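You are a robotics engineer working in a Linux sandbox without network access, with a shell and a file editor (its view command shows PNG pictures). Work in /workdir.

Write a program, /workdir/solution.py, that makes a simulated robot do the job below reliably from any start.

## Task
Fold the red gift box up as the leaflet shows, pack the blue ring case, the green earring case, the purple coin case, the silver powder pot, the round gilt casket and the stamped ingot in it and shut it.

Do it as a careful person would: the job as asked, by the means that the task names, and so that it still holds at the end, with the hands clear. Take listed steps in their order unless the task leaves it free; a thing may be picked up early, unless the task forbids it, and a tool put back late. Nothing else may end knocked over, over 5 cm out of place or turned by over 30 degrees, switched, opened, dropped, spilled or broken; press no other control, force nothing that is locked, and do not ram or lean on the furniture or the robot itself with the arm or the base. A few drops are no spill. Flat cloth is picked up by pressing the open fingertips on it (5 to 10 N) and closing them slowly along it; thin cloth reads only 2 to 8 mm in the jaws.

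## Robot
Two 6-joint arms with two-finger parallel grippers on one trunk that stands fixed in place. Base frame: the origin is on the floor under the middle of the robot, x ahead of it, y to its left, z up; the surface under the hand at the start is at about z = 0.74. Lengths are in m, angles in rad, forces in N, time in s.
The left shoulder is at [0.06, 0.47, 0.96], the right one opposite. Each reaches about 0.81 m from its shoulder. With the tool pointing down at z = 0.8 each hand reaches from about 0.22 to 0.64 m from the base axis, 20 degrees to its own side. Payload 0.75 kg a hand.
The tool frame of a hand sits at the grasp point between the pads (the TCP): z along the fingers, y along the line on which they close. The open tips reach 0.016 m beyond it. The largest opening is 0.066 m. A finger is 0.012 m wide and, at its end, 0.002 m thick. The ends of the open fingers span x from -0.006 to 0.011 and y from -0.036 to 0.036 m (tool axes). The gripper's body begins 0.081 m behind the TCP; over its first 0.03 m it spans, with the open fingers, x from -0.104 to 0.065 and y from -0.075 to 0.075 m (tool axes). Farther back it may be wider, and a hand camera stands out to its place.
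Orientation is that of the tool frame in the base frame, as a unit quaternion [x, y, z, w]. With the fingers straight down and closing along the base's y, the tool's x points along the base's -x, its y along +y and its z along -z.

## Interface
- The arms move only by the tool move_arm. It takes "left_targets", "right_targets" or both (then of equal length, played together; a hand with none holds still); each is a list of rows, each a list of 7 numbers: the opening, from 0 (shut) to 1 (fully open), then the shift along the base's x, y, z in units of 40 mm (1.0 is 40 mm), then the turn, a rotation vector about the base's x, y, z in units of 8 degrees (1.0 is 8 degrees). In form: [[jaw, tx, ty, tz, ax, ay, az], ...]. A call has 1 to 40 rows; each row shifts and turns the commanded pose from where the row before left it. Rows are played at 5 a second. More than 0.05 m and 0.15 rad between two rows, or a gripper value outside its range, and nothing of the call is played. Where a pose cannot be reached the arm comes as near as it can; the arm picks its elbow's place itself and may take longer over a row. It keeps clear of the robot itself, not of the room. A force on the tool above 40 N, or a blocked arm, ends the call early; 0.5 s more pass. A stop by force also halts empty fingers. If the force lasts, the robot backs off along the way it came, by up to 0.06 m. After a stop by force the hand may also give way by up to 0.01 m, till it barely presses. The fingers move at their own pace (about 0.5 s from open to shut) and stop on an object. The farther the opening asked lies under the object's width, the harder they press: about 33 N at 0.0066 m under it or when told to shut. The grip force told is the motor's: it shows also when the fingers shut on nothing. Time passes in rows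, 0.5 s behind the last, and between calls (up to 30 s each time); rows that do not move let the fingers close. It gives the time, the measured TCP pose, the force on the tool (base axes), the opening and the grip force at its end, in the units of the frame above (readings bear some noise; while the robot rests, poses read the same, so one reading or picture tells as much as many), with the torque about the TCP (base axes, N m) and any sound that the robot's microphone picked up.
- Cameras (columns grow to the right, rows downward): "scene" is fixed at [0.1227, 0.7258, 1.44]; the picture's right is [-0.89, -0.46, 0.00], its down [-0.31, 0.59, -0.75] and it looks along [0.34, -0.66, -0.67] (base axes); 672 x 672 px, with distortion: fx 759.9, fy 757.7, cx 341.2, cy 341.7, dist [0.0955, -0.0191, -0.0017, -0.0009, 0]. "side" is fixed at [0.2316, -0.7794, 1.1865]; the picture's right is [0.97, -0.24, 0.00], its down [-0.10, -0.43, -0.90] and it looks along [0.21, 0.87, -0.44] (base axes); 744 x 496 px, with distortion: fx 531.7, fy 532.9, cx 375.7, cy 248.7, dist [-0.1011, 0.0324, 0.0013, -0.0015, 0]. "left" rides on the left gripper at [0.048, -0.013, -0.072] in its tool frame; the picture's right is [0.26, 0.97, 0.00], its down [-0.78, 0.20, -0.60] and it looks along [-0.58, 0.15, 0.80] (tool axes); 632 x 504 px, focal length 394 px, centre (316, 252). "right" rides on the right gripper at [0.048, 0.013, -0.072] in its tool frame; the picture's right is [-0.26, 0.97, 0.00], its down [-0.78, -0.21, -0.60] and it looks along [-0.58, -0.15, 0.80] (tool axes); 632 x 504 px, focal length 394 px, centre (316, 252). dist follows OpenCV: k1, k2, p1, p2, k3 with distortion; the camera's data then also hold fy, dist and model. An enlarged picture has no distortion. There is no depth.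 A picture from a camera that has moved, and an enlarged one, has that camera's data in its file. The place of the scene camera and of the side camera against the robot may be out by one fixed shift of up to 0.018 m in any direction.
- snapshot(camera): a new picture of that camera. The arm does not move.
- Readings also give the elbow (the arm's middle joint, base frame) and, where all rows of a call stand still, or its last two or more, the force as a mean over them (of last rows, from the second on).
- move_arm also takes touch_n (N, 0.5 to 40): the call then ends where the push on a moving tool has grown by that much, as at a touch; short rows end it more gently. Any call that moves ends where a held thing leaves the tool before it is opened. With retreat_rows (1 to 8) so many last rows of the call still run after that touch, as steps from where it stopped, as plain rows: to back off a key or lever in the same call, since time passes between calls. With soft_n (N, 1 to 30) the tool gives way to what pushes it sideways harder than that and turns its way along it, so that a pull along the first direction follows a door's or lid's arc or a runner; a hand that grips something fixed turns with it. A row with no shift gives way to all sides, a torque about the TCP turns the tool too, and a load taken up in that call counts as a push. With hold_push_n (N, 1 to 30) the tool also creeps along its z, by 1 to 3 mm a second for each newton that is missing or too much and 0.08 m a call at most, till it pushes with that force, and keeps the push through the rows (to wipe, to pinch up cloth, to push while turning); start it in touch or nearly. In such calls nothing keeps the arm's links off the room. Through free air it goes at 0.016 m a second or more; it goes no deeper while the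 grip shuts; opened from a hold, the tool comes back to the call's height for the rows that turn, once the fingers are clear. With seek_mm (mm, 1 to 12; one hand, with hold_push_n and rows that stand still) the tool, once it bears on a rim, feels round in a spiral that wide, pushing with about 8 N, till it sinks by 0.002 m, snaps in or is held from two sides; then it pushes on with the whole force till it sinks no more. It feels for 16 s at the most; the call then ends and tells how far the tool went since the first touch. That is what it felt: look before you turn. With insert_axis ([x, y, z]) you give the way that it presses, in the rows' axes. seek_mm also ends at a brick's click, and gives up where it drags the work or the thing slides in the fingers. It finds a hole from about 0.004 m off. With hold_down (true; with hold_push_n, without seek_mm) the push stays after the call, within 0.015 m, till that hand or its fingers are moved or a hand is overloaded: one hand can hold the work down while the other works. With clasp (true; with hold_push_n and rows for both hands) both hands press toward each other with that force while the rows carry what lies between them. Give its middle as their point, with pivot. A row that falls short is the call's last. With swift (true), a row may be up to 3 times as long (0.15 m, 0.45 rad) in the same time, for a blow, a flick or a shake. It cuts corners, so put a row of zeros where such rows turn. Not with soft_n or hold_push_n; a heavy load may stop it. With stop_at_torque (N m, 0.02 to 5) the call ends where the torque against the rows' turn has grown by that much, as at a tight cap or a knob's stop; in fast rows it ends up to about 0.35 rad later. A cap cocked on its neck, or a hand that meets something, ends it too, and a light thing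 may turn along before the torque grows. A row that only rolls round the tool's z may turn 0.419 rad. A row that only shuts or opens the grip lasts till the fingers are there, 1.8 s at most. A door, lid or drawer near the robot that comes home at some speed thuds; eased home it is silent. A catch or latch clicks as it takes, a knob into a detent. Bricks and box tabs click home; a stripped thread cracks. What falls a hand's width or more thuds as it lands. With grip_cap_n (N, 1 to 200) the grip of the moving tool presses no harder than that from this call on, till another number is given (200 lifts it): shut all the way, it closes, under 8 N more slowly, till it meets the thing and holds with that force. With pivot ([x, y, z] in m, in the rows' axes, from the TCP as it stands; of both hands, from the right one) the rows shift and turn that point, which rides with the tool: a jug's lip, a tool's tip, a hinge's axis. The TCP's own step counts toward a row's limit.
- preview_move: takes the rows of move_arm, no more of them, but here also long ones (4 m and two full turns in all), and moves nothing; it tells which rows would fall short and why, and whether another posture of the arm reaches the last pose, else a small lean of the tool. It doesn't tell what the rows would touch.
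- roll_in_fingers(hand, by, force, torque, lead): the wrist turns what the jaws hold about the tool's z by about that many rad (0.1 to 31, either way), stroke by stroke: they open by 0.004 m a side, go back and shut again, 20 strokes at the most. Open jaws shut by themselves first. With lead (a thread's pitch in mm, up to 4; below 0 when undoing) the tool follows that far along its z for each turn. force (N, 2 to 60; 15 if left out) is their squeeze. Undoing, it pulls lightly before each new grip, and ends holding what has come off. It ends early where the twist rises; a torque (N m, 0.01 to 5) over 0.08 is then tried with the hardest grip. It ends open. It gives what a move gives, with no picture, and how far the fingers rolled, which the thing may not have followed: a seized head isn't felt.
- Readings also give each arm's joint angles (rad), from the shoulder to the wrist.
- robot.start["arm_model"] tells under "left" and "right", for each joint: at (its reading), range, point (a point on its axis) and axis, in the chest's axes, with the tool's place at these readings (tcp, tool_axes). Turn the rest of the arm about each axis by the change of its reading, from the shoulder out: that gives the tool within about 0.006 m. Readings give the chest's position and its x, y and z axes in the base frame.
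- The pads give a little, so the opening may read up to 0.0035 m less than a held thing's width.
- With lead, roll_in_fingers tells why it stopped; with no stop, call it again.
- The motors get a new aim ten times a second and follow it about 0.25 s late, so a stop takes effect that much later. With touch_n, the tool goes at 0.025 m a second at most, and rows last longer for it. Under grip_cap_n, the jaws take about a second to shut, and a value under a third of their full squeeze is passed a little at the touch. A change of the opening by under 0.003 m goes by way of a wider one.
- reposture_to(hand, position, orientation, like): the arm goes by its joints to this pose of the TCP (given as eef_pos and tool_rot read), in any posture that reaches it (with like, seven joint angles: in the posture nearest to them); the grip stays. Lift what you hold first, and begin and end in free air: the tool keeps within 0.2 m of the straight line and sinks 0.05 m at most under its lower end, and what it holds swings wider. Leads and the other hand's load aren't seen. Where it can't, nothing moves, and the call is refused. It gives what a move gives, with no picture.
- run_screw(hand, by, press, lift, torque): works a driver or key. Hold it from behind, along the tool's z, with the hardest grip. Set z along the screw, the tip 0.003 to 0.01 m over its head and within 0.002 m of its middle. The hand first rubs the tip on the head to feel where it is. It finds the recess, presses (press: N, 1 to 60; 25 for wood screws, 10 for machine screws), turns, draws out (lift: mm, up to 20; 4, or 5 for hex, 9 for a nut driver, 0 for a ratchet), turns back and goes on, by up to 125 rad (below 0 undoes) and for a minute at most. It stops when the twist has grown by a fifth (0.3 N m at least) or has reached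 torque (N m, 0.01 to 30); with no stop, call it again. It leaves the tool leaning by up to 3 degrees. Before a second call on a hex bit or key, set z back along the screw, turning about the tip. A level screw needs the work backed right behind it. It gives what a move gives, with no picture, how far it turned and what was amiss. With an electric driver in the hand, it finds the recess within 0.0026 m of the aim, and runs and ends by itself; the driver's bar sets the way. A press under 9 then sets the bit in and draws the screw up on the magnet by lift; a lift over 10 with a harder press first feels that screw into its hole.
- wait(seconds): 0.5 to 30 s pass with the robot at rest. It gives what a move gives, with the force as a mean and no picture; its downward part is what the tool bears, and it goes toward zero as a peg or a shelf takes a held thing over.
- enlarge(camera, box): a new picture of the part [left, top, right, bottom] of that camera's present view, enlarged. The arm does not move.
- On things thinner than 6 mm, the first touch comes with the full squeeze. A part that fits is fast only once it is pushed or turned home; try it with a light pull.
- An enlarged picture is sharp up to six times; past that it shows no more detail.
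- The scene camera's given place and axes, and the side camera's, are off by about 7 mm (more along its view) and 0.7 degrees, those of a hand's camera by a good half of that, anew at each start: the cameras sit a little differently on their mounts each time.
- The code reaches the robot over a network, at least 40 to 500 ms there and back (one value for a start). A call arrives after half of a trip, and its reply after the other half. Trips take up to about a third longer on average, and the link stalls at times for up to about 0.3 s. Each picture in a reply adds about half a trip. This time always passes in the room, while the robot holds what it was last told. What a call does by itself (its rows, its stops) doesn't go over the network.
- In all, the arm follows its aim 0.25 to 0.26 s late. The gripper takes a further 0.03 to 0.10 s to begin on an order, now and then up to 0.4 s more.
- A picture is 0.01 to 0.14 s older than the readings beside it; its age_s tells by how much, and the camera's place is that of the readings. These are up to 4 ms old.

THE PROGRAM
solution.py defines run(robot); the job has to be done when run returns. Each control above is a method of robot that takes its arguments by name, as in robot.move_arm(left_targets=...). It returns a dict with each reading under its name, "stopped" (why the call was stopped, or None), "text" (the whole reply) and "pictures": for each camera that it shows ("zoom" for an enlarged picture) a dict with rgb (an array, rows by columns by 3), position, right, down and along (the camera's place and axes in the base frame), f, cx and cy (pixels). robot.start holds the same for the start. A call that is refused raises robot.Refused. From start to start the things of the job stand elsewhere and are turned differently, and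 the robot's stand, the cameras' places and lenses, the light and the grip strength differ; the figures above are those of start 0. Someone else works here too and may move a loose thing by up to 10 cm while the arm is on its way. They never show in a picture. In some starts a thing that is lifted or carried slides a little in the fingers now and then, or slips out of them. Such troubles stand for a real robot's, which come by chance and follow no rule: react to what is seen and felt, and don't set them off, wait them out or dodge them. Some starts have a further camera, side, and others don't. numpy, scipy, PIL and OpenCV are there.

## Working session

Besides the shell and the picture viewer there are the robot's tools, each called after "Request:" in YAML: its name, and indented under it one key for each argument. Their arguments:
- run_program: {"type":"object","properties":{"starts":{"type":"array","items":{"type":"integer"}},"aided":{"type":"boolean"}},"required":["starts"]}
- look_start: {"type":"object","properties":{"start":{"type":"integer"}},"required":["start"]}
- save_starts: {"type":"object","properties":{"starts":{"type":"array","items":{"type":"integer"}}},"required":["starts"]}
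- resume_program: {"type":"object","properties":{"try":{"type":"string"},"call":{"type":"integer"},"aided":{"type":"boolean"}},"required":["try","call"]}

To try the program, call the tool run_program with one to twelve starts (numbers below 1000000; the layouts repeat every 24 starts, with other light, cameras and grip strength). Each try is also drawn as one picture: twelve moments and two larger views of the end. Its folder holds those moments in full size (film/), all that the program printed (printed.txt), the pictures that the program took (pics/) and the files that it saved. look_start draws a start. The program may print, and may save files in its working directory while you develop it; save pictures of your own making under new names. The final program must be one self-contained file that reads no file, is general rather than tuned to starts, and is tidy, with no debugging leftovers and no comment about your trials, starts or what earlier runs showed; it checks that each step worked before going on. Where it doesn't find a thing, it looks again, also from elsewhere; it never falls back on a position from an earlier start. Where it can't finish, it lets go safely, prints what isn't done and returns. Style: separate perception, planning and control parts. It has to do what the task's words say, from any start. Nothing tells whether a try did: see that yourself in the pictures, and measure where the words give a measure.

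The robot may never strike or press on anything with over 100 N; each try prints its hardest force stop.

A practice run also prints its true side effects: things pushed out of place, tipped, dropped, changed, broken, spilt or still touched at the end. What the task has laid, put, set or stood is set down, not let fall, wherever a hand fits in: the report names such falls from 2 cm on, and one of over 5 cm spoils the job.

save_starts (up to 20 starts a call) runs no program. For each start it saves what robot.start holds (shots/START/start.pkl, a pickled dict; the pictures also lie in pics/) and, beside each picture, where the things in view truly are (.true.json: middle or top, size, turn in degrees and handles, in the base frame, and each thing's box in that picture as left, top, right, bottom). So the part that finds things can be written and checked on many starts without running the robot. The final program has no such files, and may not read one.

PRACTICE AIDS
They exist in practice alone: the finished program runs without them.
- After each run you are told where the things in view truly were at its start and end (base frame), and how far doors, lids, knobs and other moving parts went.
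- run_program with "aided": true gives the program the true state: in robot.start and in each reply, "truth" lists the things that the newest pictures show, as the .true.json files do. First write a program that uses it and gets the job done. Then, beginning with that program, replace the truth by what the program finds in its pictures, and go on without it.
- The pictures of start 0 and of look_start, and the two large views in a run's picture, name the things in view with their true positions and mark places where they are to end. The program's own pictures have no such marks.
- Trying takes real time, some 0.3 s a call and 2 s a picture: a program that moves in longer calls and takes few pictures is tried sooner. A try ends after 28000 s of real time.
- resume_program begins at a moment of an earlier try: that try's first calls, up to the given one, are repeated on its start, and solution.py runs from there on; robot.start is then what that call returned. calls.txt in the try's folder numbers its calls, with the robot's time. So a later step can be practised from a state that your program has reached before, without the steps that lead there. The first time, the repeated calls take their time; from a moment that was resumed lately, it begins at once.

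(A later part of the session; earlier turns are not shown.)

```bash
cd /workdir; cat fin/4_control.py | sed -n 1,420p
```

```text
# ======================================================================================================================
# Control
# ======================================================================================================================

Step = namedtuple('Step', 'gap place axes')
NO_PUSH = np.zeros(3)
SETTING = 17  # rows for which a crease is held, to set


class Hand:
    """Turns fingertip poses into steps for one arm, allowing for sag, joint friction and the push that is asked for.

    The methods that give steps go on from where the steps before them have left the goal.
    """
    LOWEST = np.maximum(JOINT_LOW + 0.01, [-np.inf, -np.inf, ELBOW_KINK + 0.1, -np.inf, -np.inf, -np.inf])

    def __init__(self, name, est, reply):
        self.name, self.est = name, est
        self.read(reply)
        self.goal, self.command, self.gap = self.q, self.reading, WIDE
        self.sense = np.zeros(6)  # the way in which each joint last moved
        self.bias = np.zeros(6)  # the learnt miss of each joint
        self.strain = np.zeros(6)  # how far the work is felt to push each joint back
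        self.load = np.zeros(6)  # the wrench that is asked for, about the base's origin
        self.slack = False  # a stop has taken its push away
        self.in_step = True  # no stop has reset the robot's own command since
        self.home_bias = self.bias  # the bias when it last came home in step

    def read(self, reply):
        place, quaternion, joints, torque, opening = (
            np.array(reply[f'{self.name}_{key}']) for key in ('eef_pos', 'tool_rot', 'joint angles', 'wrist_torque', 'opening'))
        self.reading = place, Rotation.from_quat(quaternion).as_matrix()
        finer, joints = inverse(self.name, *self.reading), np.delete(joints, 2)
        self.q = joints if finer is None or np.abs(finer - joints).max() > 0.05 else finer
        self.torque, self.opening = torque, float(opening) * 1000

    def pose(self):
        return self.est.tips(self.name, self.q)

    def aimed(self):
        return self.est.tips(self.name, self.goal)

    def miss(self):
        return np.linalg.norm(self.pose()[0] - self.aimed()[0])

    def posture(self, tips, axes):
        q = self.est.joints(self.name, tips, axes)
        if q is None:
            raise Failed(f'the {self.name} hand cannot reach {np.round(tips, 3)}')
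        return q

    def play(self, postures, gap=None, push=None, at=None):
        """Steps through these postures. By the last one the hand is to push so (N), at the fingertips or at a point."""
        gaps = np.broadcast_to(self.gap if gap is None else gap, len(postures))
        last = self.load
        if push is not None:
            last = np.r_[push, np.cross(self.est.tips(self.name, postures[-1])[0] if at is None else at, push)]
        steps = []
        for q, opening, load in zip(postures, gaps, np.linspace(self.load, last, len(postures) + 1)[1:]):
            self.sense = np.clip(self.sense + (q - self.goal) / 0.0005, -1, 1)
            self.goal = q
            wrench = np.r_[load[:3], load[3:] - np.cross(self.est.tool(self.name, q)[0], load[:3])]
            give = DEADBAND * self.sense - sag(self.name, q) + jacobian(self.name, q).T @ wrench / STIFFNESS
            told = np.clip(q + give + self.strain - self.bias, self.LOWEST, JOINT_HIGH - 0.006)
            steps.append(Step(float(opening), *forward(self.name, told)))
        self.gap, self.load = steps[-1].gap, last
        return steps

    def stay(self, rows, **how):
        return self.play([self.goal] * rows, **how)

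    def path(self, poses, **how):
        return self.play([self.posture(*pose) for pose in poses], **how)

    def line(self, tips, axes=None, speed=0.1, rows=None, **how):
        start, turned = self.aimed()
        swing = np.zeros(3) if axes is None else rotvec(axes @ turned.T)
        rows = rows or int(max(np.linalg.norm(tips - start) / (0.2 * speed), np.linalg.norm(swing) / 0.12)) + 1
        return self.path([(start + (tips - start) * u, turn(swing * u) @ turned) for u in np.arange(1, rows + 1) / rows], **how)

    def shift(self, offset, **how):
        return self.line(self.aimed()[0] + offset, **how)

    def glide(self, tips, axes, bend=lambda place: place, **how):
        """A straight way for the fingertips, or one bent place by place, on which the tool turns as the joints would turn it."""
        (start, _), last = self.aimed(), self.posture(tips, axes)
        swing = np.abs(last - self.goal)
        rows = int(max(np.linalg.norm(tips - start) / 0.032, (swing[0] + swing[3] + swing[5]) / 0.2, swing.max() / 0.11)) + 1
        postures = []
        for place, q in zip(np.linspace(start, tips, rows + 1)[1:], np.linspace(self.goal, last, rows + 1)[1:]):
            straight = self.est.joints(self.name, bend(place), self.est.tips(self.name, q)[1])
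            postures.append(q if straight is None else straight)
        return self.play(postures, **how)

    def travel(self, tips, axes, gap=None):
        """Steps to a pose by way of a height at which the fingers clear the card."""
        def raised(place, turned):
            height = TABLE + max(0.075, card_height(self.est) + 0.035)
            if place[2] >= height:
                return place, turned
            return pulled_in(self.est, self.name, np.r_[place[:2], height], turned)

        return self.line(*raised(*self.aimed())) + self.glide(*raised(tips, axes), gap=gap) + self.line(tips, axes)

    def feel(self, before, most):
        """Works out from the lag how hard the work pushes back (most N at the most), for the next steps to allow for."""
        lag, moved = self.goal - self.q + DEADBAND * self.sense + self.strain, self.q - before
        ran = np.abs(moved) > 0.002
        self.strain = np.where(ran, lag - DEADBAND * np.sign(moved), np.clip(self.strain, lag - DEADBAND, lag + DEADBAND))
        self.sense = np.where(ran, np.sign(moved), (lag - self.strain) / DEADBAND)
        force = np.linalg.solve(jacobian(self.name, self.q)[:3, :3].T, (STIFFNESS * self.strain)[:3])
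        self.strain = np.r_[self.strain[:3] * most / max(most, np.linalg.norm(force)), np.clip(self.strain[3:], -0.05, 0.05)]
        self.goal = self.q

    def relax(self):
        """Goes on from where the arm is, with no allowance for a push back."""
        self.goal, self.strain = self.q, np.zeros(6)


class Arms:
    """Plays steps on the robot and takes its pictures."""

    def __init__(self, robot, est):
        self.robot, self.est = robot, est
        self.hands = {name: Hand(name, est, robot.start) for name in SIDE}
        self.left, self.right = self.hands.values()
        self.clicks = 0

    def read(self, reply):
        self.clicks += 'click' in reply['text']
        for hand in self.hands.values():
            hand.read(reply)
        return reply

    @staticmethod
    def rows(steps):
        """The rows of move_arm for each hand, and for each row the number of the step that it leads to."""
        rows, owners, reached = {hand: [] for hand in steps}, [], {hand: hand.command for hand in steps}
        for k in range(max(map(len, steps.values()))):
            now = {hand: own[min(k, len(own) - 1)] for hand, own in steps.items()}
            moves = {hand: (step.place - reached[hand][0], rotvec(step.axes @ reached[hand][1].T)) for hand, step in now.items()}
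            parts = int(max(max(np.linalg.norm(s) / 0.049, np.linalg.norm(t) / 0.148) for s, t in moves.values())) + 1
            owners += [k] * parts
            for hand, (shift, swing) in moves.items():
                row = np.r_[np.clip(now[hand].gap / WIDE, 0, 1), shift / parts / 0.04, swing / parts / np.radians(8)]
                rows[hand] += [row.tolist()] * parts
                reached[hand] = now[hand][1:]
        return rows, owners

    def move(self, steps, learn=False, **options):
        """Plays each hand's steps, together, and tells whether they ran to their end.

        With learn, the end is in free air, so that what an arm then misses is its own error.
        """
        moving = list(steps)
        while True:
            steps = {**{hand: hand.stay(1) for hand in self.hands.values() if hand.slack}, **steps}
            rows, owners = self.rows(steps)
            count = len(owners) if len(owners) <= 40 else owners.index(owners[40])
            reply = self.read(self.robot.move_arm(**{f'{hand.name}_targets': own[:count] for hand, own in rows.items()}, **options))
            if reply['stopped']:
                for hand in self.hands.values():
                    hand.command, hand.slack, hand.in_step = hand.reading, hand not in moving, False
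                row = re.search(r'row (\d+)', reply['text'])
                if 'held thing' not in reply['stopped'] or not row:
                    for hand in moving:
                        hand.relax()
                        hand.load = np.zeros(6)
                    return False
                going_on = owners[min(int(row.group(1)), count) - 1]
            else:
                for hand, own in steps.items():
                    hand.command, hand.slack = own[min(owners[count - 1], len(own) - 1)][1:], False
                if count == len(owners):
                    break
                going_on = owners[count]
            steps = {hand: own[min(going_on, len(own) - 1):] for hand, own in steps.items()}
        for hand in moving if learn else ():
            hand.bias = hand.bias + 0.7 * np.clip(hand.q - hand.goal, -0.03, 0.03)
        return True

    def go(self, steps, **options):
        """A move through free air, which nothing may stop."""
        if not self.move(steps, learn=True, **options):
            raise Failed('an arm has met something on its way')

    def follow(self, hand, poses, gaps, most, chunk=2, exact=False, backing=None):
        """Leads the fingertips along poses in short calls, making up for their lag under a load of up to most N.

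        Backing names another hand and the pose in which it is to stand its ground meanwhile.
        """
        gaps, backing = np.broadcast_to(gaps, len(poses)), backing or {}
        for first in [*range(0, len(poses), chunk)] + [len(poses) - 1] * 3 * exact:
            steps = {other: other.path([pose]) for other, pose in backing.items()}
            steps[hand] = hand.path(poses[first:first + chunk], gap=gaps[first:first + chunk])
            before = {each: each.q for each in steps}
            if not self.move(steps):
                return False
            for each in steps:
                each.feel(before[each], most)
            lags = [np.linalg.norm(each.pose()[0] - pose[0]) for each, pose in {hand: poses[-1], **backing}.items()]
            if first + chunk >= len(poses) and max(lags) < 0.0012:
                break
        return True

    def repose(self, hand, pose):
        """Sends an arm to a pose by its joints, which also puts its command in step again."""
        q, before = hand.posture(*pose), hand.q
        place, axes = forward(hand.name, q)
        reply = self.read(self.robot.reposture_to(hand=hand.name, position=place.tolist(), like=np.insert(q, 2, 0).tolist(),
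                                                  orientation=Rotation.from_matrix(axes).as_quat().tolist()))
        if reply['stopped']:
            raise Failed(f'the {hand.name} arm has met something on its way')
        hand.goal, hand.command, hand.sense, hand.load, hand.slack = q, (place, axes), np.sign(q - before), np.zeros(6), False
        hand.bias, hand.in_step = hand.home_bias, True

    def park(self, *hands):
        away = [hand for hand in hands or self.hands.values() if np.linalg.norm(hand.aimed()[0] - home_pose(hand.name)[0]) > 0.03]
        if away:
            self.go({hand: hand.travel(*home_pose(hand.name), gap=WIDE) for hand in away})
        for hand in hands or self.hands.values():
            if hand.in_step and hand.miss() < 0.011:
                hand.home_bias = hand.bias
            elif hand in away or not hand.in_step:
                self.repose(hand, home_pose(hand.name))

    def picture(self, hand):
        est, other = self.est, self.left if hand is self.right else self.right
        view = View(self.robot.snapshot(camera=hand.name)['pictures'][hand.name])
        est.see_fingers(hand.name, view, hand.opening)
        if hand.name in est.fingers_seen:
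            view.mask_robot(est.mount(hand.name), hand.opening, est.camera(hand.name, hand.q), arm_balls(other.name, other.q))
        return view

    def sight(self, hand):
        return TableView(self.picture(hand), self.est.camera(hand.name, hand.q))


# ---- Keeping track of the box

def recognise(est, hand, view, options=None):
    """Fits the box to a picture, searching ever more widely."""
    if est.see_box(hand.name, hand.q, view, options):
        return True
    est.disturb(0.008, 3)
    return est.see_box(hand.name, hand.q, view, options)


def locate(arms, hand, options=None, point=(0, 20, 0), here=True):
    """Looks at the box from where the hand is, and then from other places until a picture bears the estimate out."""
    est = arms.est
    if here and recognise(est, hand, arms.picture(hand), options):
        return
    last = est.box
    for place in BOX_VIEWS:
        arms.go({hand: hand.travel(*box_view(est, hand.name, est.at(*point), *place), gap=WIDE)})
        view = arms.picture(hand)
        if recognise(est, hand, view, options):
            return
        shots = [(view, est.camera(hand.name, hand.q))]
        est.disturb(0.004, 2, find_box(shots, est.angles, last, 0.13, last[2] + np.radians(np.arange(-42, 43, 3))))
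        if est.see_box(hand.name, hand.q, view, options):
            return
        est.disturb(0, 0, last)
    raise Failed('the box cannot be made out')


def any_angle(hinge):
    return [{hinge: angle} for angle in range(0, 127, 7)]


def hold_down(arms, hand, at, tilt, force, height=0.0, lean=NO_PUSH):
    """Presses the card down with the shut fingertips, and leaves them pressing."""
    grip, tilt = choose_hold(arms.est, hand.name, at, tilt, height)
    arms.go({hand: hand.travel(*grip.pose(0, 0, tilt, 8), gap=0)}, grip_cap_n=30)
    landed = arms.move({hand: hand.line(*grip.pose(0, 0, tilt), rows=2, push=-UP * 7)})
    grip.settle(hand.pose()[0], 0, 0, tilt)
    if not (landed and arms.move({hand: hand.line(*grip.pose(0, 0, tilt), rows=1, push=lean - UP * force)})):
        raise Failed('the card cannot be held down')


def let_go(arms, *hands):
    for hand in hands:
        hand.relax()
    arms.move({hand: hand.shift(UP * 0.003, rows=1, push=NO_PUSH) + hand.shift(UP * 0.05) for hand in hands})


def slide(arms, to):
    """Drags the flat blank to a new pose under one fingertip of each hand."""
    est, spots = arms.est, {arms.left: (0, 180), arms.right: (0, -92)}
    drags = {hand: choose_drag(est, hand.name, spot, to) for hand, spot in spots.items()}
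    arms.go({hand: hand.travel(start + UP * 0.008, axes, gap=0) for hand, (start, _, axes) in drags.items()}, grip_cap_n=30)
    if arms.move({hand: hand.line(start, rows=2, push=-UP * 8) for hand, (start, _, _) in drags.items()}):
        landed, steps = {hand: hand.pose()[0] for hand in spots}, {}
        rows = int(max(np.linalg.norm(end - start) for start, end, _ in drags.values()) / 0.009) + 3
        for hand, (start, end, axes) in drags.items():
            way = [(landed[hand] + moved_with((start, axes), est.box, pose)[0] - start, axes)
                   for pose in np.linspace(est.box, to, rows + 1)[1:]]
            steps[hand] = hand.path(way[:2], push=unit(end - start) * 3 - UP * 10) + hand.path(way[2:] + way[-1:])
        arms.move(steps)
        left, right = (drags[hand][0] + hand.pose()[0] - landed[hand] for hand in spots)
        yaw = np.arctan2(right[0] - left[0], left[1] - right[1])
        est.disturb(0.008, 2, np.r_[right[:2] - rot_z(yaw)[:2, :2] @ spots[arms.right] / 1000, yaw])
    let_go(arms, *spots)
    arms.go({hand: hand.travel(*box_view(est, hand.name, est.at(*spot), *BOX_VIEWS[0]), gap=WIDE) for hand, spot in spots.items()})
    for hand in spots:
        locate(arms, hand)


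def carry(arms, to):
    """Slides the box to a new pose, holding it by its near side wall."""
    est = arms.est
    angle = est.angles['side-']
    grip = choose_grip(est, 'side-', lambda g: [moved_with(g.astride(angle, depth), est.box, pose)
                                                for depth in (20, -50) for pose in (est.box, to)])
    hand = arms.hands[grip.hand]
    arms.go({hand: hand.travel(*grip.lookout(), gap=WIDE)}, grip_cap_n=30)
    locate(arms, hand)
    grip = grip.anew()
    arms.go({hand: hand.travel(*grip.astride(angle, -10), gap=40)})
    if arms.move({hand: hand.line(*grip.astride(angle, 20)) + hand.stay(3, gap=0)}):
        start = hand.pose()
        rows = int(max(np.linalg.norm(moved_with(start, est.box, to)[0] - start[0]) / 0.012, abs(to[2] - est.box[2]) / 0.05)) + 1
        arms.move({hand: hand.path([moved_with(start, est.box, pose) for pose in np.linspace(est.box, to, rows + 1)[1:]])})
        end = hand.pose()
        yaw = rotvec(end[1] @ start[1].T)[2]
        est.disturb(0.004, 2, np.r_[(end[0] + rot_z(yaw) @ (est.at(0, 0) - start[0]))[:2], est.box[2] + yaw])
    arms.move({hand: hand.stay(2, gap=30) + hand.shift(-hand.pose()[1][:, 2] * 0.05)})
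    arms.go({hand: hand.travel(*grip.anew().lookout(), gap=WIDE)})
    locate(arms, hand)


def bring(arms, station, leeway=1.0):
    """Moves the box until it stands at a station."""
    for _ in range(4):
        if stands_at(arms.est, station, leeway):
            return
        arms.park()
        (carry if arms.est.angles['side-'] > 60 else slide)(arms, station.pose)
        arms.park()
    if not stands_at(arms.est, station, 2 * leeway):
        raise Failed('the box cannot be moved to where it can be worked')


# ---- Creasing a flap that lies on the table

def land(arms, grip, inset, gap, tilt):
    """Sets the open fingers down astride a flap, lightly."""
    hand = arms.hands[grip.hand]
    landed = arms.move({hand: hand.line(*grip.pose(inset, gap, tilt), rows=2, push=-UP * 10, at=grip.pivot(inset - 6))})
    grip.settle(hand.pose()[0], inset, gap, tilt)
    return landed


def leave(arms, grip, inset):
    """Unloads the fingers, opens them and lifts them off a flap."""
    hand = arms.hands[grip.hand]
    for _ in range(3):
        hand.relax()
        gap = hand.opening
        tilt, wider = np.degrees(rotvec(hand.pose()[1] @ grip.axes.T) @ grip.axis), min(WIDE, gap + 14)
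        grip.settle(hand.pose()[0], inset, gap, tilt)
        steps = hand.line(*grip.pose(inset, gap, tilt, 3), rows=1, push=NO_PUSH)
        steps += hand.line(*grip.pose(inset, wider, tilt, 6), rows=2, gap=wider)
        if arms.move({hand: steps + hand.line(*grip.pose(inset, wider, 0, 55), speed=0.12, gap=WIDE)}, grip_cap_n=30):
            return
        arms.move({hand: hand.shift(UP * 0.012)})
    raise Failed('the fingers do not come off the card')


def prise(arms, grip, rest, trim):
    """Pinches a low flap between its edge and the card inside its crease and tilts it up. Gives the angle reached."""
    hand, width = arms.hands[grip.hand], grip.line.width
    edge = flap_reach(width, rest)
    inset = min(11 if rest < 8 else 14, 59.5 - edge)
    gap = inset + edge + 6.5
    level = trim - np.degrees(3 / gap) - 0.8 if rest < 8 else -1.5
    arms.go({hand: hand.travel(*grip.pose(inset, gap, level, 7), gap=gap)}, grip_cap_n=30)
    idle, reached = hand.torque, 0.0
    for _ in range(7):
        landed = land(arms, grip, inset, gap, level)
        lever = (idle - hand.torque) @ grip.axis
        if not landed or lever > 0.08:
            break
        level += 0.7 if lever < -0.3 else 0.45  # the outer finger bears on the table, and must not
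    steps = hand.line(*grip.pose(inset, gap, level), rows=1, push=-UP * 19, at=grip.pivot(inset - 6))
    steps += hand.line(*grip.pose(inset, inset + edge, level), rows=3, gap=0) + hand.stay(1)
    if landed and arms.move({hand: steps}, grip_cap_n=13) and hand.opening > edge - 8:
        tilts = np.linspace(level, 50, 10)[1:]
        angles, insets, gaps = prised(width, rest, inset, level, tilts)
        insets = insets + np.interp(tilts, [level, 5, 40], [0, 2, 6])
        poses = [grip.pose(*key) for key in zip(insets, gaps, tilts)]
        steps = hand.path(poses[:2], gap=gaps[:2] - 12, push=-UP * 19 - grip.out * 4, at=grip.pivot(-14))
        arms.move({hand: steps + hand.path(poses[2:], gap=gaps[2:] - 12)})
        reached, inset = angles[-1], insets[-1]
    leave(arms, grip, inset)
    return reached


def wrap(arms, grip, rest, goal):
    """Closes the outer finger over a raised flap and lays it toward the inner one. Gives the angle reached."""
    hand, width = arms.hands[grip.hand], grip.line.width
    edge = flap_reach(width, rest)
    inset = min(width + 1, 61 - edge)
    angles = np.linspace(rest, min(goal, 146) if inset < width - 12 else goal, 22)[1:]
    tilts = np.interp(angles, [rest, rest + 10, min(rest + 58, 122), 135, 180], [3, 15, 42, 42, 18])
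    gaps = np.array([wrap_gap(width, inset, angle, tilt) for angle, tilt in zip(angles, tilts)])
    arms.go({hand: hand.travel(*grip.pose(inset, WIDE, 0, 7), gap=WIDE)}, grip_cap_n=30)
    if land(arms, grip, inset, WIDE, 0):
        poses, told = [grip.pose(inset, gap, tilt) for gap, tilt in zip(gaps, tilts)], gaps - np.linspace(1, 2, len(gaps))
        steps = hand.line(*grip.pose(inset, WIDE, 0), rows=1, push=-UP * 21, at=grip.pivot(inset - 6))
        steps += hand.line(*grip.pose(inset, inset + edge, 2), rows=1, gap=inset + edge + 3)
        steps += hand.path(poses[:13], gap=told[:13], push=-UP * 23, at=grip.pivot(inset - 10))
        steps += hand.path(poses[13:], gap=told[13:], push=-UP * 26, at=grip.pivot(inset - gaps[-1] / 2))
        if arms.move({hand: steps + hand.stay(SETTING)}):
            back = [(tips + UP * 0.003, axes) for tips, axes in poses[:5:-2]]
            arms.move({hand: hand.path(back[:1], push=NO_PUSH) + hand.path(back[1:], gap=gaps[:5:-2][1:])})
    leave(arms, grip, inset)
```

```bash
cd /workdir; cat fin/4_control.py | sed -n 420,805p
```

```text
    leave(arms, grip, inset)
    return angles[-1]


def rest_of(est, name):
    return est.angles[name] + (est.angles['top'] if name == 'inner' else 0)


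def crease(arms, name, station, enough, goal=0):
    """Works a flap until it rests at enough degrees or more; to stand upright, it is laid over as far as goal."""
    est, hand, trim, steep = arms.est, None, 0.0, 41
    for _ in range(12):
        rest = rest_of(est, name)
        if rest >= enough:
            break
        leeway = 1.0 if hand is None else 1.3 if rest < steep else 2.5
        if hand is None or not stands_at(est, station, leeway):
            bring(arms, station)
            grip = choose_grip(est, name, crease_poses, least=4)
            hand = arms.hands[grip.hand]
            arms.go({hand: hand.travel(*grip.lookout(), gap=WIDE)})
            locate(arms, hand)
        grip = choose_grip(est, name, crease_poses, [hand.name], grip.lean)
        reached = prise(arms, grip, rest, trim) if rest < steep else wrap(arms, grip, rest, goal)
        guess = max(rest, rest_after(reached))
        est.disturb(0.007, 2.5)
        if name == 'inner':
            est.expect('top', guess / 6, 2)
        est.expect(name, guess, 30)
        for ear in carried_by([name])[1:] if guess > 75 else ():
            est.expect(ear, -6, 5)
        arms.go({hand: hand.travel(*grip.lookout(), gap=WIDE)})
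        locate(arms, hand, any_angle(name), (*grip.line.at, 0))
        trim = max(trim - 0.4, -1.2)
        if 33 <= rest < 55 and rest_of(est, name) < rest + 4:
            steep = 33 if rest < steep else 55
        if reached == goal and rest_of(est, name) > enough - 6:
            goal, enough = goal + 2, enough - 1
    arms.park()
    if rest_of(est, name) < enough - 3:
        raise Failed(f'the {name} does not stay up')


def fold_ear(arms, hand, name):
    """Pinches an ear and turns it so far in that it springs back to a right angle."""
    est, bend = arms.est, 157
    for _ in range(4):
        rest = est.angles[name]
        if 84 <= rest <= 99:
            return
        end = 80 if rest > 99 else bend
        pose = choose_ear_turn(est, hand.name, name, rest, end)
        arms.go({hand: hand.travel(*pulled_in(est, hand.name, *pose(rest, 75)), gap=WIDE)}, grip_cap_n=12)
        locate(arms, hand)
        rest = est.angles[name]
        arms.go({hand: hand.travel(*pose(rest, 35))})
        if arms.move({hand: hand.line(*pose(rest), gap=40) + hand.stay(4, gap=0)}) and hand.opening < 6:
            turning = np.linspace(rest, end, int(abs(end - rest) / 8) + 2)[1:]
            if arms.move({hand: hand.path([pose(angle) for angle in turning]) + hand.stay(SETTING)}):
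                arms.move({hand: hand.path([pose(angle) for angle in np.linspace(end, 88, 9)[1:]])})
            bend = min(bend + 4, 165)
        arms.move({hand: hand.stay(2, gap=26) + hand.shift(UP * 0.035)})
        arms.go({hand: hand.travel(*pulled_in(est, hand.name, *pose(88, 85)), gap=WIDE) + hand.stay(1)})
        est.disturb(0.004, 1.5)
        est.expect(name, 88, 30)
        est.expect(PANELS[name].parent, est.angles[PANELS[name].parent], 4)
        locate(arms, hand, [{name: angle} for angle in range(-21, 127, 7)])
    if not 80 <= est.angles[name] <= 104:
        raise Failed(f'the {name} does not stay in')


# ---- The front wall

def sweep(hand, grip, keys, stride):
    path = between(keys, stride)
    return hand.path([grip.key(*key) for key in path], gap=[key[2] for key in path])


def trace(arms, grip, keys, stride, most, jaws=None, **how):
    path = between(keys, stride)
    gaps = [key[2] for key in path] if jaws is None else jaws
    return arms.follow(arms.hands[grip.hand], [grip.key(*key) for key in path], gaps, most, **how)


def face_front(arms, options=None):
    """Looks at the front wall from close by with the right hand."""
    grip = choose_grip(arms.est, 'front', lambda g: [g.key(-170, 110, WIDE, -30)], ['right'])
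    arms.go({arms.right: arms.right.travel(*grip.key(-170, 110, WIDE, -30), gap=WIDE)})
    locate(arms, arms.right, options, (0, -70, 20))


def front_grip(est, keys):
    return choose_grip(est, 'front', lambda grip: [grip.key(*key) for key in keys], ['right'])


def flatten_inner_wall(arms):
    """Presses the inner wall flat to take some of its bend out: the fingers would jam in sliding down a steep one."""
    est, hand = arms.est, arms.right
    grip = front_grip(est, FLATTEN)
    arms.go({hand: hand.travel(*grip.key(*FLATTEN[0]), gap=0)}, grip_cap_n=30)
    arms.move({hand: sweep(hand, grip, FLATTEN, 6) + hand.stay(2, push=-UP * 10) + hand.stay(SETTING)})
    let_go(arms, hand)
    est.disturb(0.002, 0.7)
    for hinge, angle, spread in (('front', 2, 5), ('top', 4, 2), ('inner', 17, 15)):
        est.expect(hinge, angle, spread)
    face_front(arms, any_angle('inner'))


def bend_top(arms):
    """Lifts the inner wall, clamps it with the strip above the front wall, and creases it over at the front wall's edge."""
    est, hand = arms.est, arms.right
    grip = front_grip(est, PLOUGH + ASTRIDE + BEND + UNBEND)
    arms.go({hand: hand.travel(*grip.key(*PLOUGH[0]), gap=PLOUGH[0][2])}, grip_cap_n=40)
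    if (arms.move({hand: sweep(hand, grip, PLOUGH[:3], 7)}) and trace(arms, grip, PLOUGH[2:], 7, 20, chunk=3)
            and trace(arms, grip, ASTRIDE, 6, 20, JAWS) and trace(arms, grip, [ASTRIDE[-1], BEND[0]], 4, 20, 11, exact=True)
            and arms.move({hand: hand.stay(4, gap=0)}) and hand.opening < 6 and trace(arms, grip, BEND, 6, 25)):
        arms.move({hand: hand.stay(SETTING)})
        hand.relax()
        arms.move({hand: sweep(hand, grip, BEND[-1:] + UNBEND[:2], 7) + hand.stay(2, gap=30)
                   + hand.line(*grip.key(*UNBEND[2]), gap=WIDE)})
    else:
        hand.relax()
        arms.move({hand: hand.stay(3, gap=30) + hand.shift(-hand.aimed()[1][:, 2] * 0.07)})
    est.disturb(0.004, 1.5)
    for hinge, angle, spread in (('front', 5, 15), ('top', 55, 25), ('inner', 17, 12)):
        est.expect(hinge, angle, spread)
    face_front(arms, [{'front': front, 'top': top, 'inner': 17} for front in (0, 10, 20) for top in (3, 25, 45, 55, 65)])


def squeeze_front(arms, grip):
    """Squeezes the inner wall against the front wall, rocking its tabs over the floor until they click into their slots."""
    hand, clicks, tilt = arms.right, arms.clicks, 0

    def upright(tilt):
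        gap = max(9.0, hand.opening)
        return -70.5 + gap, 10.5 if gap > 10.5 else 7.5, gap, tilt

    hand.relax()
    arms.move({hand: hand.line(*grip.key(-59, 10.5, 11.5, 0), rows=4, gap=0) + hand.stay(3)}, grip_cap_n=40)
    for rock in (9, -7) * 3 + (9,):
        trace(arms, grip, [upright(tilt), upright(rock)], 4, 15, 0)
        tilt = rock
        if rock > 0 and arms.clicks > clicks:
            break
    hand.relax()
    arms.move({hand: hand.stay(2, gap=0, push=-UP * 14) + hand.stay(5)}, grip_cap_n=11)


def roll_inner_wall(arms):
    """Stands the front wall up and rolls the inner wall over the ears, down to its slots."""
    est, hand = arms.est, arms.right
    entry, free = (FROM_FLAT, 4) if est.angles['front'] < 25 else (FROM_RAISED, 2)
    grip = front_grip(est, entry + ROLL)
    arms.go({hand: hand.travel(*grip.key(*entry[0]), gap=WIDE) + sweep(hand, grip, entry[:2], 14)}, grip_cap_n=40)
    if free > 2:
        arms.move({hand: sweep(hand, grip, entry[1:free], 7)})
    if trace(arms, grip, entry[free - 1:], 6, 18) and all(
            trace(arms, grip, leg, 5, 18) and hand.opening < leg[1][2] + 4 for leg in zip(ROLL, ROLL[1:])):
        squeeze_front(arms, grip)
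    hand.relax()
    arms.move({hand: hand.stay(1, push=NO_PUSH) + hand.shift(est.way(0, 0.006, 0.002), rows=3, gap=max(34, hand.opening))
               + hand.shift(UP * 0.095, gap=WIDE)}, grip_cap_n=30)


def front_stands(arms):
    """Looks whether the front wall has stayed upright, which it does only with the inner wall rolled down."""
    est, bends = arms.est, ((3, 20), (25, 30), (45, 45), (60, 20), (60, 45), (58, 65))
    est.disturb(0.004, 1.5)
    for hinge in ('front', 'top', 'inner'):
        est.expect(hinge, 60, 40)
    for hinge in ('side-', 'side+', 'front ear-', 'front ear+'):
        est.expect(hinge, est.angles[hinge], 5)
    options = [{'front': front, 'top': top, 'inner': inner} for front in (0, 18, 36, 50, 65) for top, inner in bends]
    locate(arms, arms.right, options + [{'front': 90, 'top': 84, 'inner': 95}], (0, -70, 20), here=False)
    if est.angles['front'] < 82:
        return False
    for hinge, angle in (('front', 89.5), ('top', 87), ('inner', 92)):
        est.expect(hinge, angle, 0.7)
    est.disturb(0.002, 0.7)
    return True


def seat_tabs(arms):
    """Presses on the top of the front wall, to push the tabs right down into their slots."""
    hand = arms.right
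    hold_down(arms, hand, (0, -64), 28, 12, 48.5)
    for force in (20, 27):
        arms.move({hand: hand.stay(2, push=-UP * force) + hand.stay(3)})
    let_go(arms, hand)


def fold_front(arms, station):
    est = arms.est
    for _ in range(6):
        if est.angles['front'] < 22:
            crease(arms, 'inner', station, 14)
        bring(arms, station, 2)
        locate(arms, arms.left, here=False)
        hold_down(arms, arms.left, (10, 50), 44, 24, lean=est.way(0, -2))
        face_front(arms)
        for _ in range(3):
            if STEEP < rest_of(est, 'inner') < 55 and est.angles['front'] < 35:
                flatten_inner_wall(arms)
        if rest_of(est, 'inner') < 55 and est.angles['front'] < 35:
            bend_top(arms)
        if rest_of(est, 'inner') >= 55 or est.angles['front'] >= 35:
            roll_inner_wall(arms)
        let_go(arms, arms.left)
        est.expect('front', 90, 40)
        arms.park()
        if front_stands(arms):
            seat_tabs(arms)
            if front_stands(arms) and arms.clicks:
                break
        arms.park()
    arms.park()
    if est.angles['front'] < 82:
        raise Failed('the tabs of the inner wall do not take')


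# ---- The lid

def lift_lid(arms):
    """Lifts the lid by its flap so far that it stays off the table and a finger fits under it."""
    est, hand, top = arms.est, arms.left, 55
    flap = est.angles['flap']
    grip = choose_grip(est, 'flap', lambda g: [lid_lift_pose(g, flap, angle, top, back)
                                               for angle, back in ((0, 0), (0, 70), (top, 0), (20, 60))], ['left'])
    arms.go({hand: hand.travel(*grip.lookout(), gap=WIDE)}, grip_cap_n=10)
    locate(arms, hand)
    grip = grip.anew()

    def arc(start, end, rows):
        return hand.path([lid_lift_pose(grip, flap, angle, top) for angle in np.linspace(start, end, rows + 1)[1:]])

    arms.go({hand: hand.travel(*lid_lift_pose(grip, flap, 0, top, 35), gap=30)})
    if arms.move({hand: hand.line(*lid_lift_pose(grip, flap, 0, top)) + hand.stay(4, gap=0)}):
        arms.move({hand: arc(0, top, 11) + arc(top, 19, 5)})
    arms.move({hand: hand.stay(2, gap=40) + hand.shift(-hand.aimed()[1][:, 2] * 0.06, gap=WIDE)}, grip_cap_n=30)
    est.expect('back', 17, 8)
    est.expect('lid', 5, 5)


def is_at(hand, grip, key, leeway):
    return np.linalg.norm(hand.pose()[0] - grip.key(*key)[0]) < leeway


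def push_lid_over(arms, grip, entry, up, over):
    """Stands the back wall up with the left hand and tips the lid forward until its wings are in the box."""
    hand = arms.left
    arms.go({hand: hand.travel(*grip.key(*entry[0]), gap=entry[0][2]) + sweep(hand, grip, entry[:2], 14)})
    return (arms.move({hand: sweep(hand, grip, entry[1:], 7)}) and trace(arms, grip, entry[-1:] + up, 8, 10, chunk=3)
            and trace(arms, grip, up[-1:] + over, 6, 12, exact=True) and is_at(hand, grip, over[-1], 0.008))


def tuck_flap(arms, left_grip, reach):
    """The right hand takes the lid over and bends the flap into the box, while the left backs the box from behind."""
    est, left, right = arms.est, arms.left, arms.right
    grip = front_grip(est, HANDOVER + reach + TUCK + HOME)
    right.relax()
    if not (arms.move({right: right.shift(UP * 0.002, push=NO_PUSH) + right.line(*grip.key(*HANDOVER[0]))})
            and arms.move({right: right.line(*grip.key(*HANDOVER[1]), gap=64) + sweep(right, grip, HANDOVER[1:3], 10)}, learn=True)
            and trace(arms, grip, HANDOVER[2:], 4, 8, exact=True)):
        return False
    left.relax()
    if not (arms.move({left: sweep(left, left_grip, BACKSTOP[:-1], 12)}, learn=True)
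            and arms.move({left: sweep(left, left_grip, BACKSTOP[-2:], 5), right: sweep(right, grip, reach[:2], 7)})):
        return False
    backing = {left: left_grip.key(*BACKSTOP[-1])}
    if not (trace(arms, grip, reach[1:] + TUCK[:2], 4, 14, exact=True, backing=backing)
            and trace(arms, grip, TUCK[1:], 3, 14, backing=backing) and is_at(right, grip, TUCK[-1], 0.006)
            and trace(arms, grip, [TUCK[-1], HOME[0]], 3, 14, backing=backing) and is_at(right, grip, HOME[0], 0.006)):
        return False
    left.relax()
    return (arms.move({right: sweep(right, grip, HOME[:2], 7), left: left.stay(3) + left.shift(est.way(0, 0.02, 0.005))})
            and trace(arms, grip, HOME[1:], 4, 12, exact=True) and arms.move({right: right.stay(SETTING)}))


def shut_lid(arms):
    """Shuts the lid, which is then held by its flap springing against the inner wall, and eases the hands off."""
    est, left, right = arms.est, arms.left, arms.right
    locate(arms, right, here=False)
    hold_down(arms, right, (0, -64), 48, 12, 48.5)
    if est.angles['back'] < 12:
        lift_lid(arms)
    sprung = est.angles['back'] + est.angles['lid'] > 60
    ways, flap = (LID_HIGH, 35) if sprung else (LID_LOW, min(est.angles['flap'], 58))
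    grip = choose_grip(est, 'lid', lambda g: [g.key(*key) for key in sum(ways, BACKSTOP)], ['left'])
    if push_lid_over(arms, grip, *ways):
        tuck_flap(arms, grip, onto_flap(flap))
    for hand in (left, right):
        hand.relax()
    arms.move({left: left.stay(1, push=NO_PUSH) + left.shift(est.way(0, 0.09, 0.06), speed=0.06)})
    arms.move({right: right.stay(1, push=NO_PUSH) + right.shift(UP * 0.012, speed=0.03)
               + right.shift(est.way(0, -0.05, 0.09), speed=0.07)})
    est.expect('back', 90, 40)
    arms.park()


def press_lid(arms):
    """Presses a lid that is tucked in but stands proud down until it lies level."""
    hand = arms.right
    grip, tilt = choose_hold(arms.est, hand.name, (0, -37), 20, 47)
    arms.go({hand: hand.travel(*grip.pose(0, 0, tilt, 35), gap=0)}, grip_cap_n=30)
    if arms.follow(hand, [grip.pose(0, 0, tilt, lift) for lift in np.linspace(30, -0.5, 8)], 0, 12, exact=True):
        arms.move({hand: hand.stay(SETTING)})
    let_go(arms, hand)


def lid_gape(arms):
    """Looks by how many degrees the lid stands open."""
    est = arms.est
    est.disturb(0.005, 2)
    for hinge in ('back', 'lid', 'flap'):
        est.expect(hinge, 52, 35)
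    options = [{'back': back, 'lid': lid, 'flap': 55} for back in (0, 20, 36, 52, 70) for lid in (0, 20, 36, 52)]
    options += [{'back': 52, 'lid': 52, 'flap': 35}] + [{'back': 87, 'lid': lid, 'flap': 87} for lid in (72, 79, 86, 93)]
    locate(arms, arms.right, options, (0, 0, 50), here=False)
    arms.park()
    return 180 - est.angles['back'] - est.angles['lid']


# ---- Moving the things

def wrists(arms):
    return {name: hand.goal[5] for name, hand in arms.hands.items()}


def approach(arms, table, name, choose, fresh):
    """Brings a hand over a thing and takes a close look. Gives the transfer that choose(mover) plans, or None.

    A fresh sighting is kept if the thing cannot be made out from the angle at which it is to be gripped.
    """
    hand = None
    for _ in range(5):
        item = table.items[name]
        transfer = choose(Mover(arms.est, table, item, wrists(arms)))
        if transfer is None:
            return None
        if hand is arms.hands[transfer.hand]:
            (tips, axes), (wanted, turned) = hand.aimed(), transfer.pick.lookout()
            if np.linalg.norm(tips - wanted) < 0.015 and np.linalg.norm(rotvec(axes @ turned.T)) < 0.3:
                return transfer
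        hand = arms.hands[transfer.hand]
        arms.park(arms.left if hand is arms.right else arms.right)
        arms.go({hand: hand.travel(*transfer.pick.lookout(), gap=WIDE)}, grip_cap_n=25)
        seen = arms.sight(hand).find(name, item.at, (0.06, 0.06), transfer.pick.place[2], 0.55, name in table.fallen)
        if seen is None and not fresh:
            break
        table.items[name] = seen or item
    del table.items[name]
    return None


def shift_thing(arms, table, name, transfer):
    """Picks a thing up, carries it and sets it down. Tells whether it has got there in the fingers."""
    est, hand, pick, put = arms.est, arms.hands[transfer.hand], transfer.pick, transfer.put

    def holds():
        return 0.6 * pick.span < hand.opening < pick.span + 4

    def over(hold):
        return carried(est, hold.place), hold.pose()[1]

    del table.items[name]
    arms.go({hand: hand.line(*pick.pose(0.032), gap=pick.gap)})
    arrived = arms.move({hand: hand.line(*pick.pose(), speed=0.07) + hand.stay(5, gap=0)}) and holds()
    if arrived:
        arms.move({hand: hand.line(*over(pick), speed=0.08)})
        arrived = holds() and arms.move({hand: hand.glide(*over(put), partial(carried, est)) + hand.stay(1)
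                                         + hand.line(*put.pose(0.03)) + hand.stay(1)}, learn=True) and holds()
        if arrived:
            arms.move({hand: hand.line(*put.pose(), speed=0.04, push=-UP * 3)})
            arrived = holds() and hand.pose()[0][2] < put.pose(0.012)[0][2]
        if not arrived and hand.opening > 8:
            arms.move({hand: hand.line(carried(est, hand.aimed()[0]), push=NO_PUSH) + hand.glide(*over(pick), partial(carried, est))})
            arms.move({hand: hand.line(*pick.pose(), speed=0.04, push=-UP * 3)})
        if hand.opening <= 8:
            table.fallen.add(name)
    hand.relax()
    arms.move({hand: hand.stay(3, gap=min(WIDE, max(hand.opening, pick.span) + 8), push=NO_PUSH)
               + hand.shift(-hand.aimed()[1][:, 2] * 0.06)})
    if arrived:
        yaw = np.radians(put.closing + (90 if put.span == ITEMS[name].width else 0))
        table.items[name] = Sighting(name, put.place[:2], yaw, 1.0)
    return arrived
```

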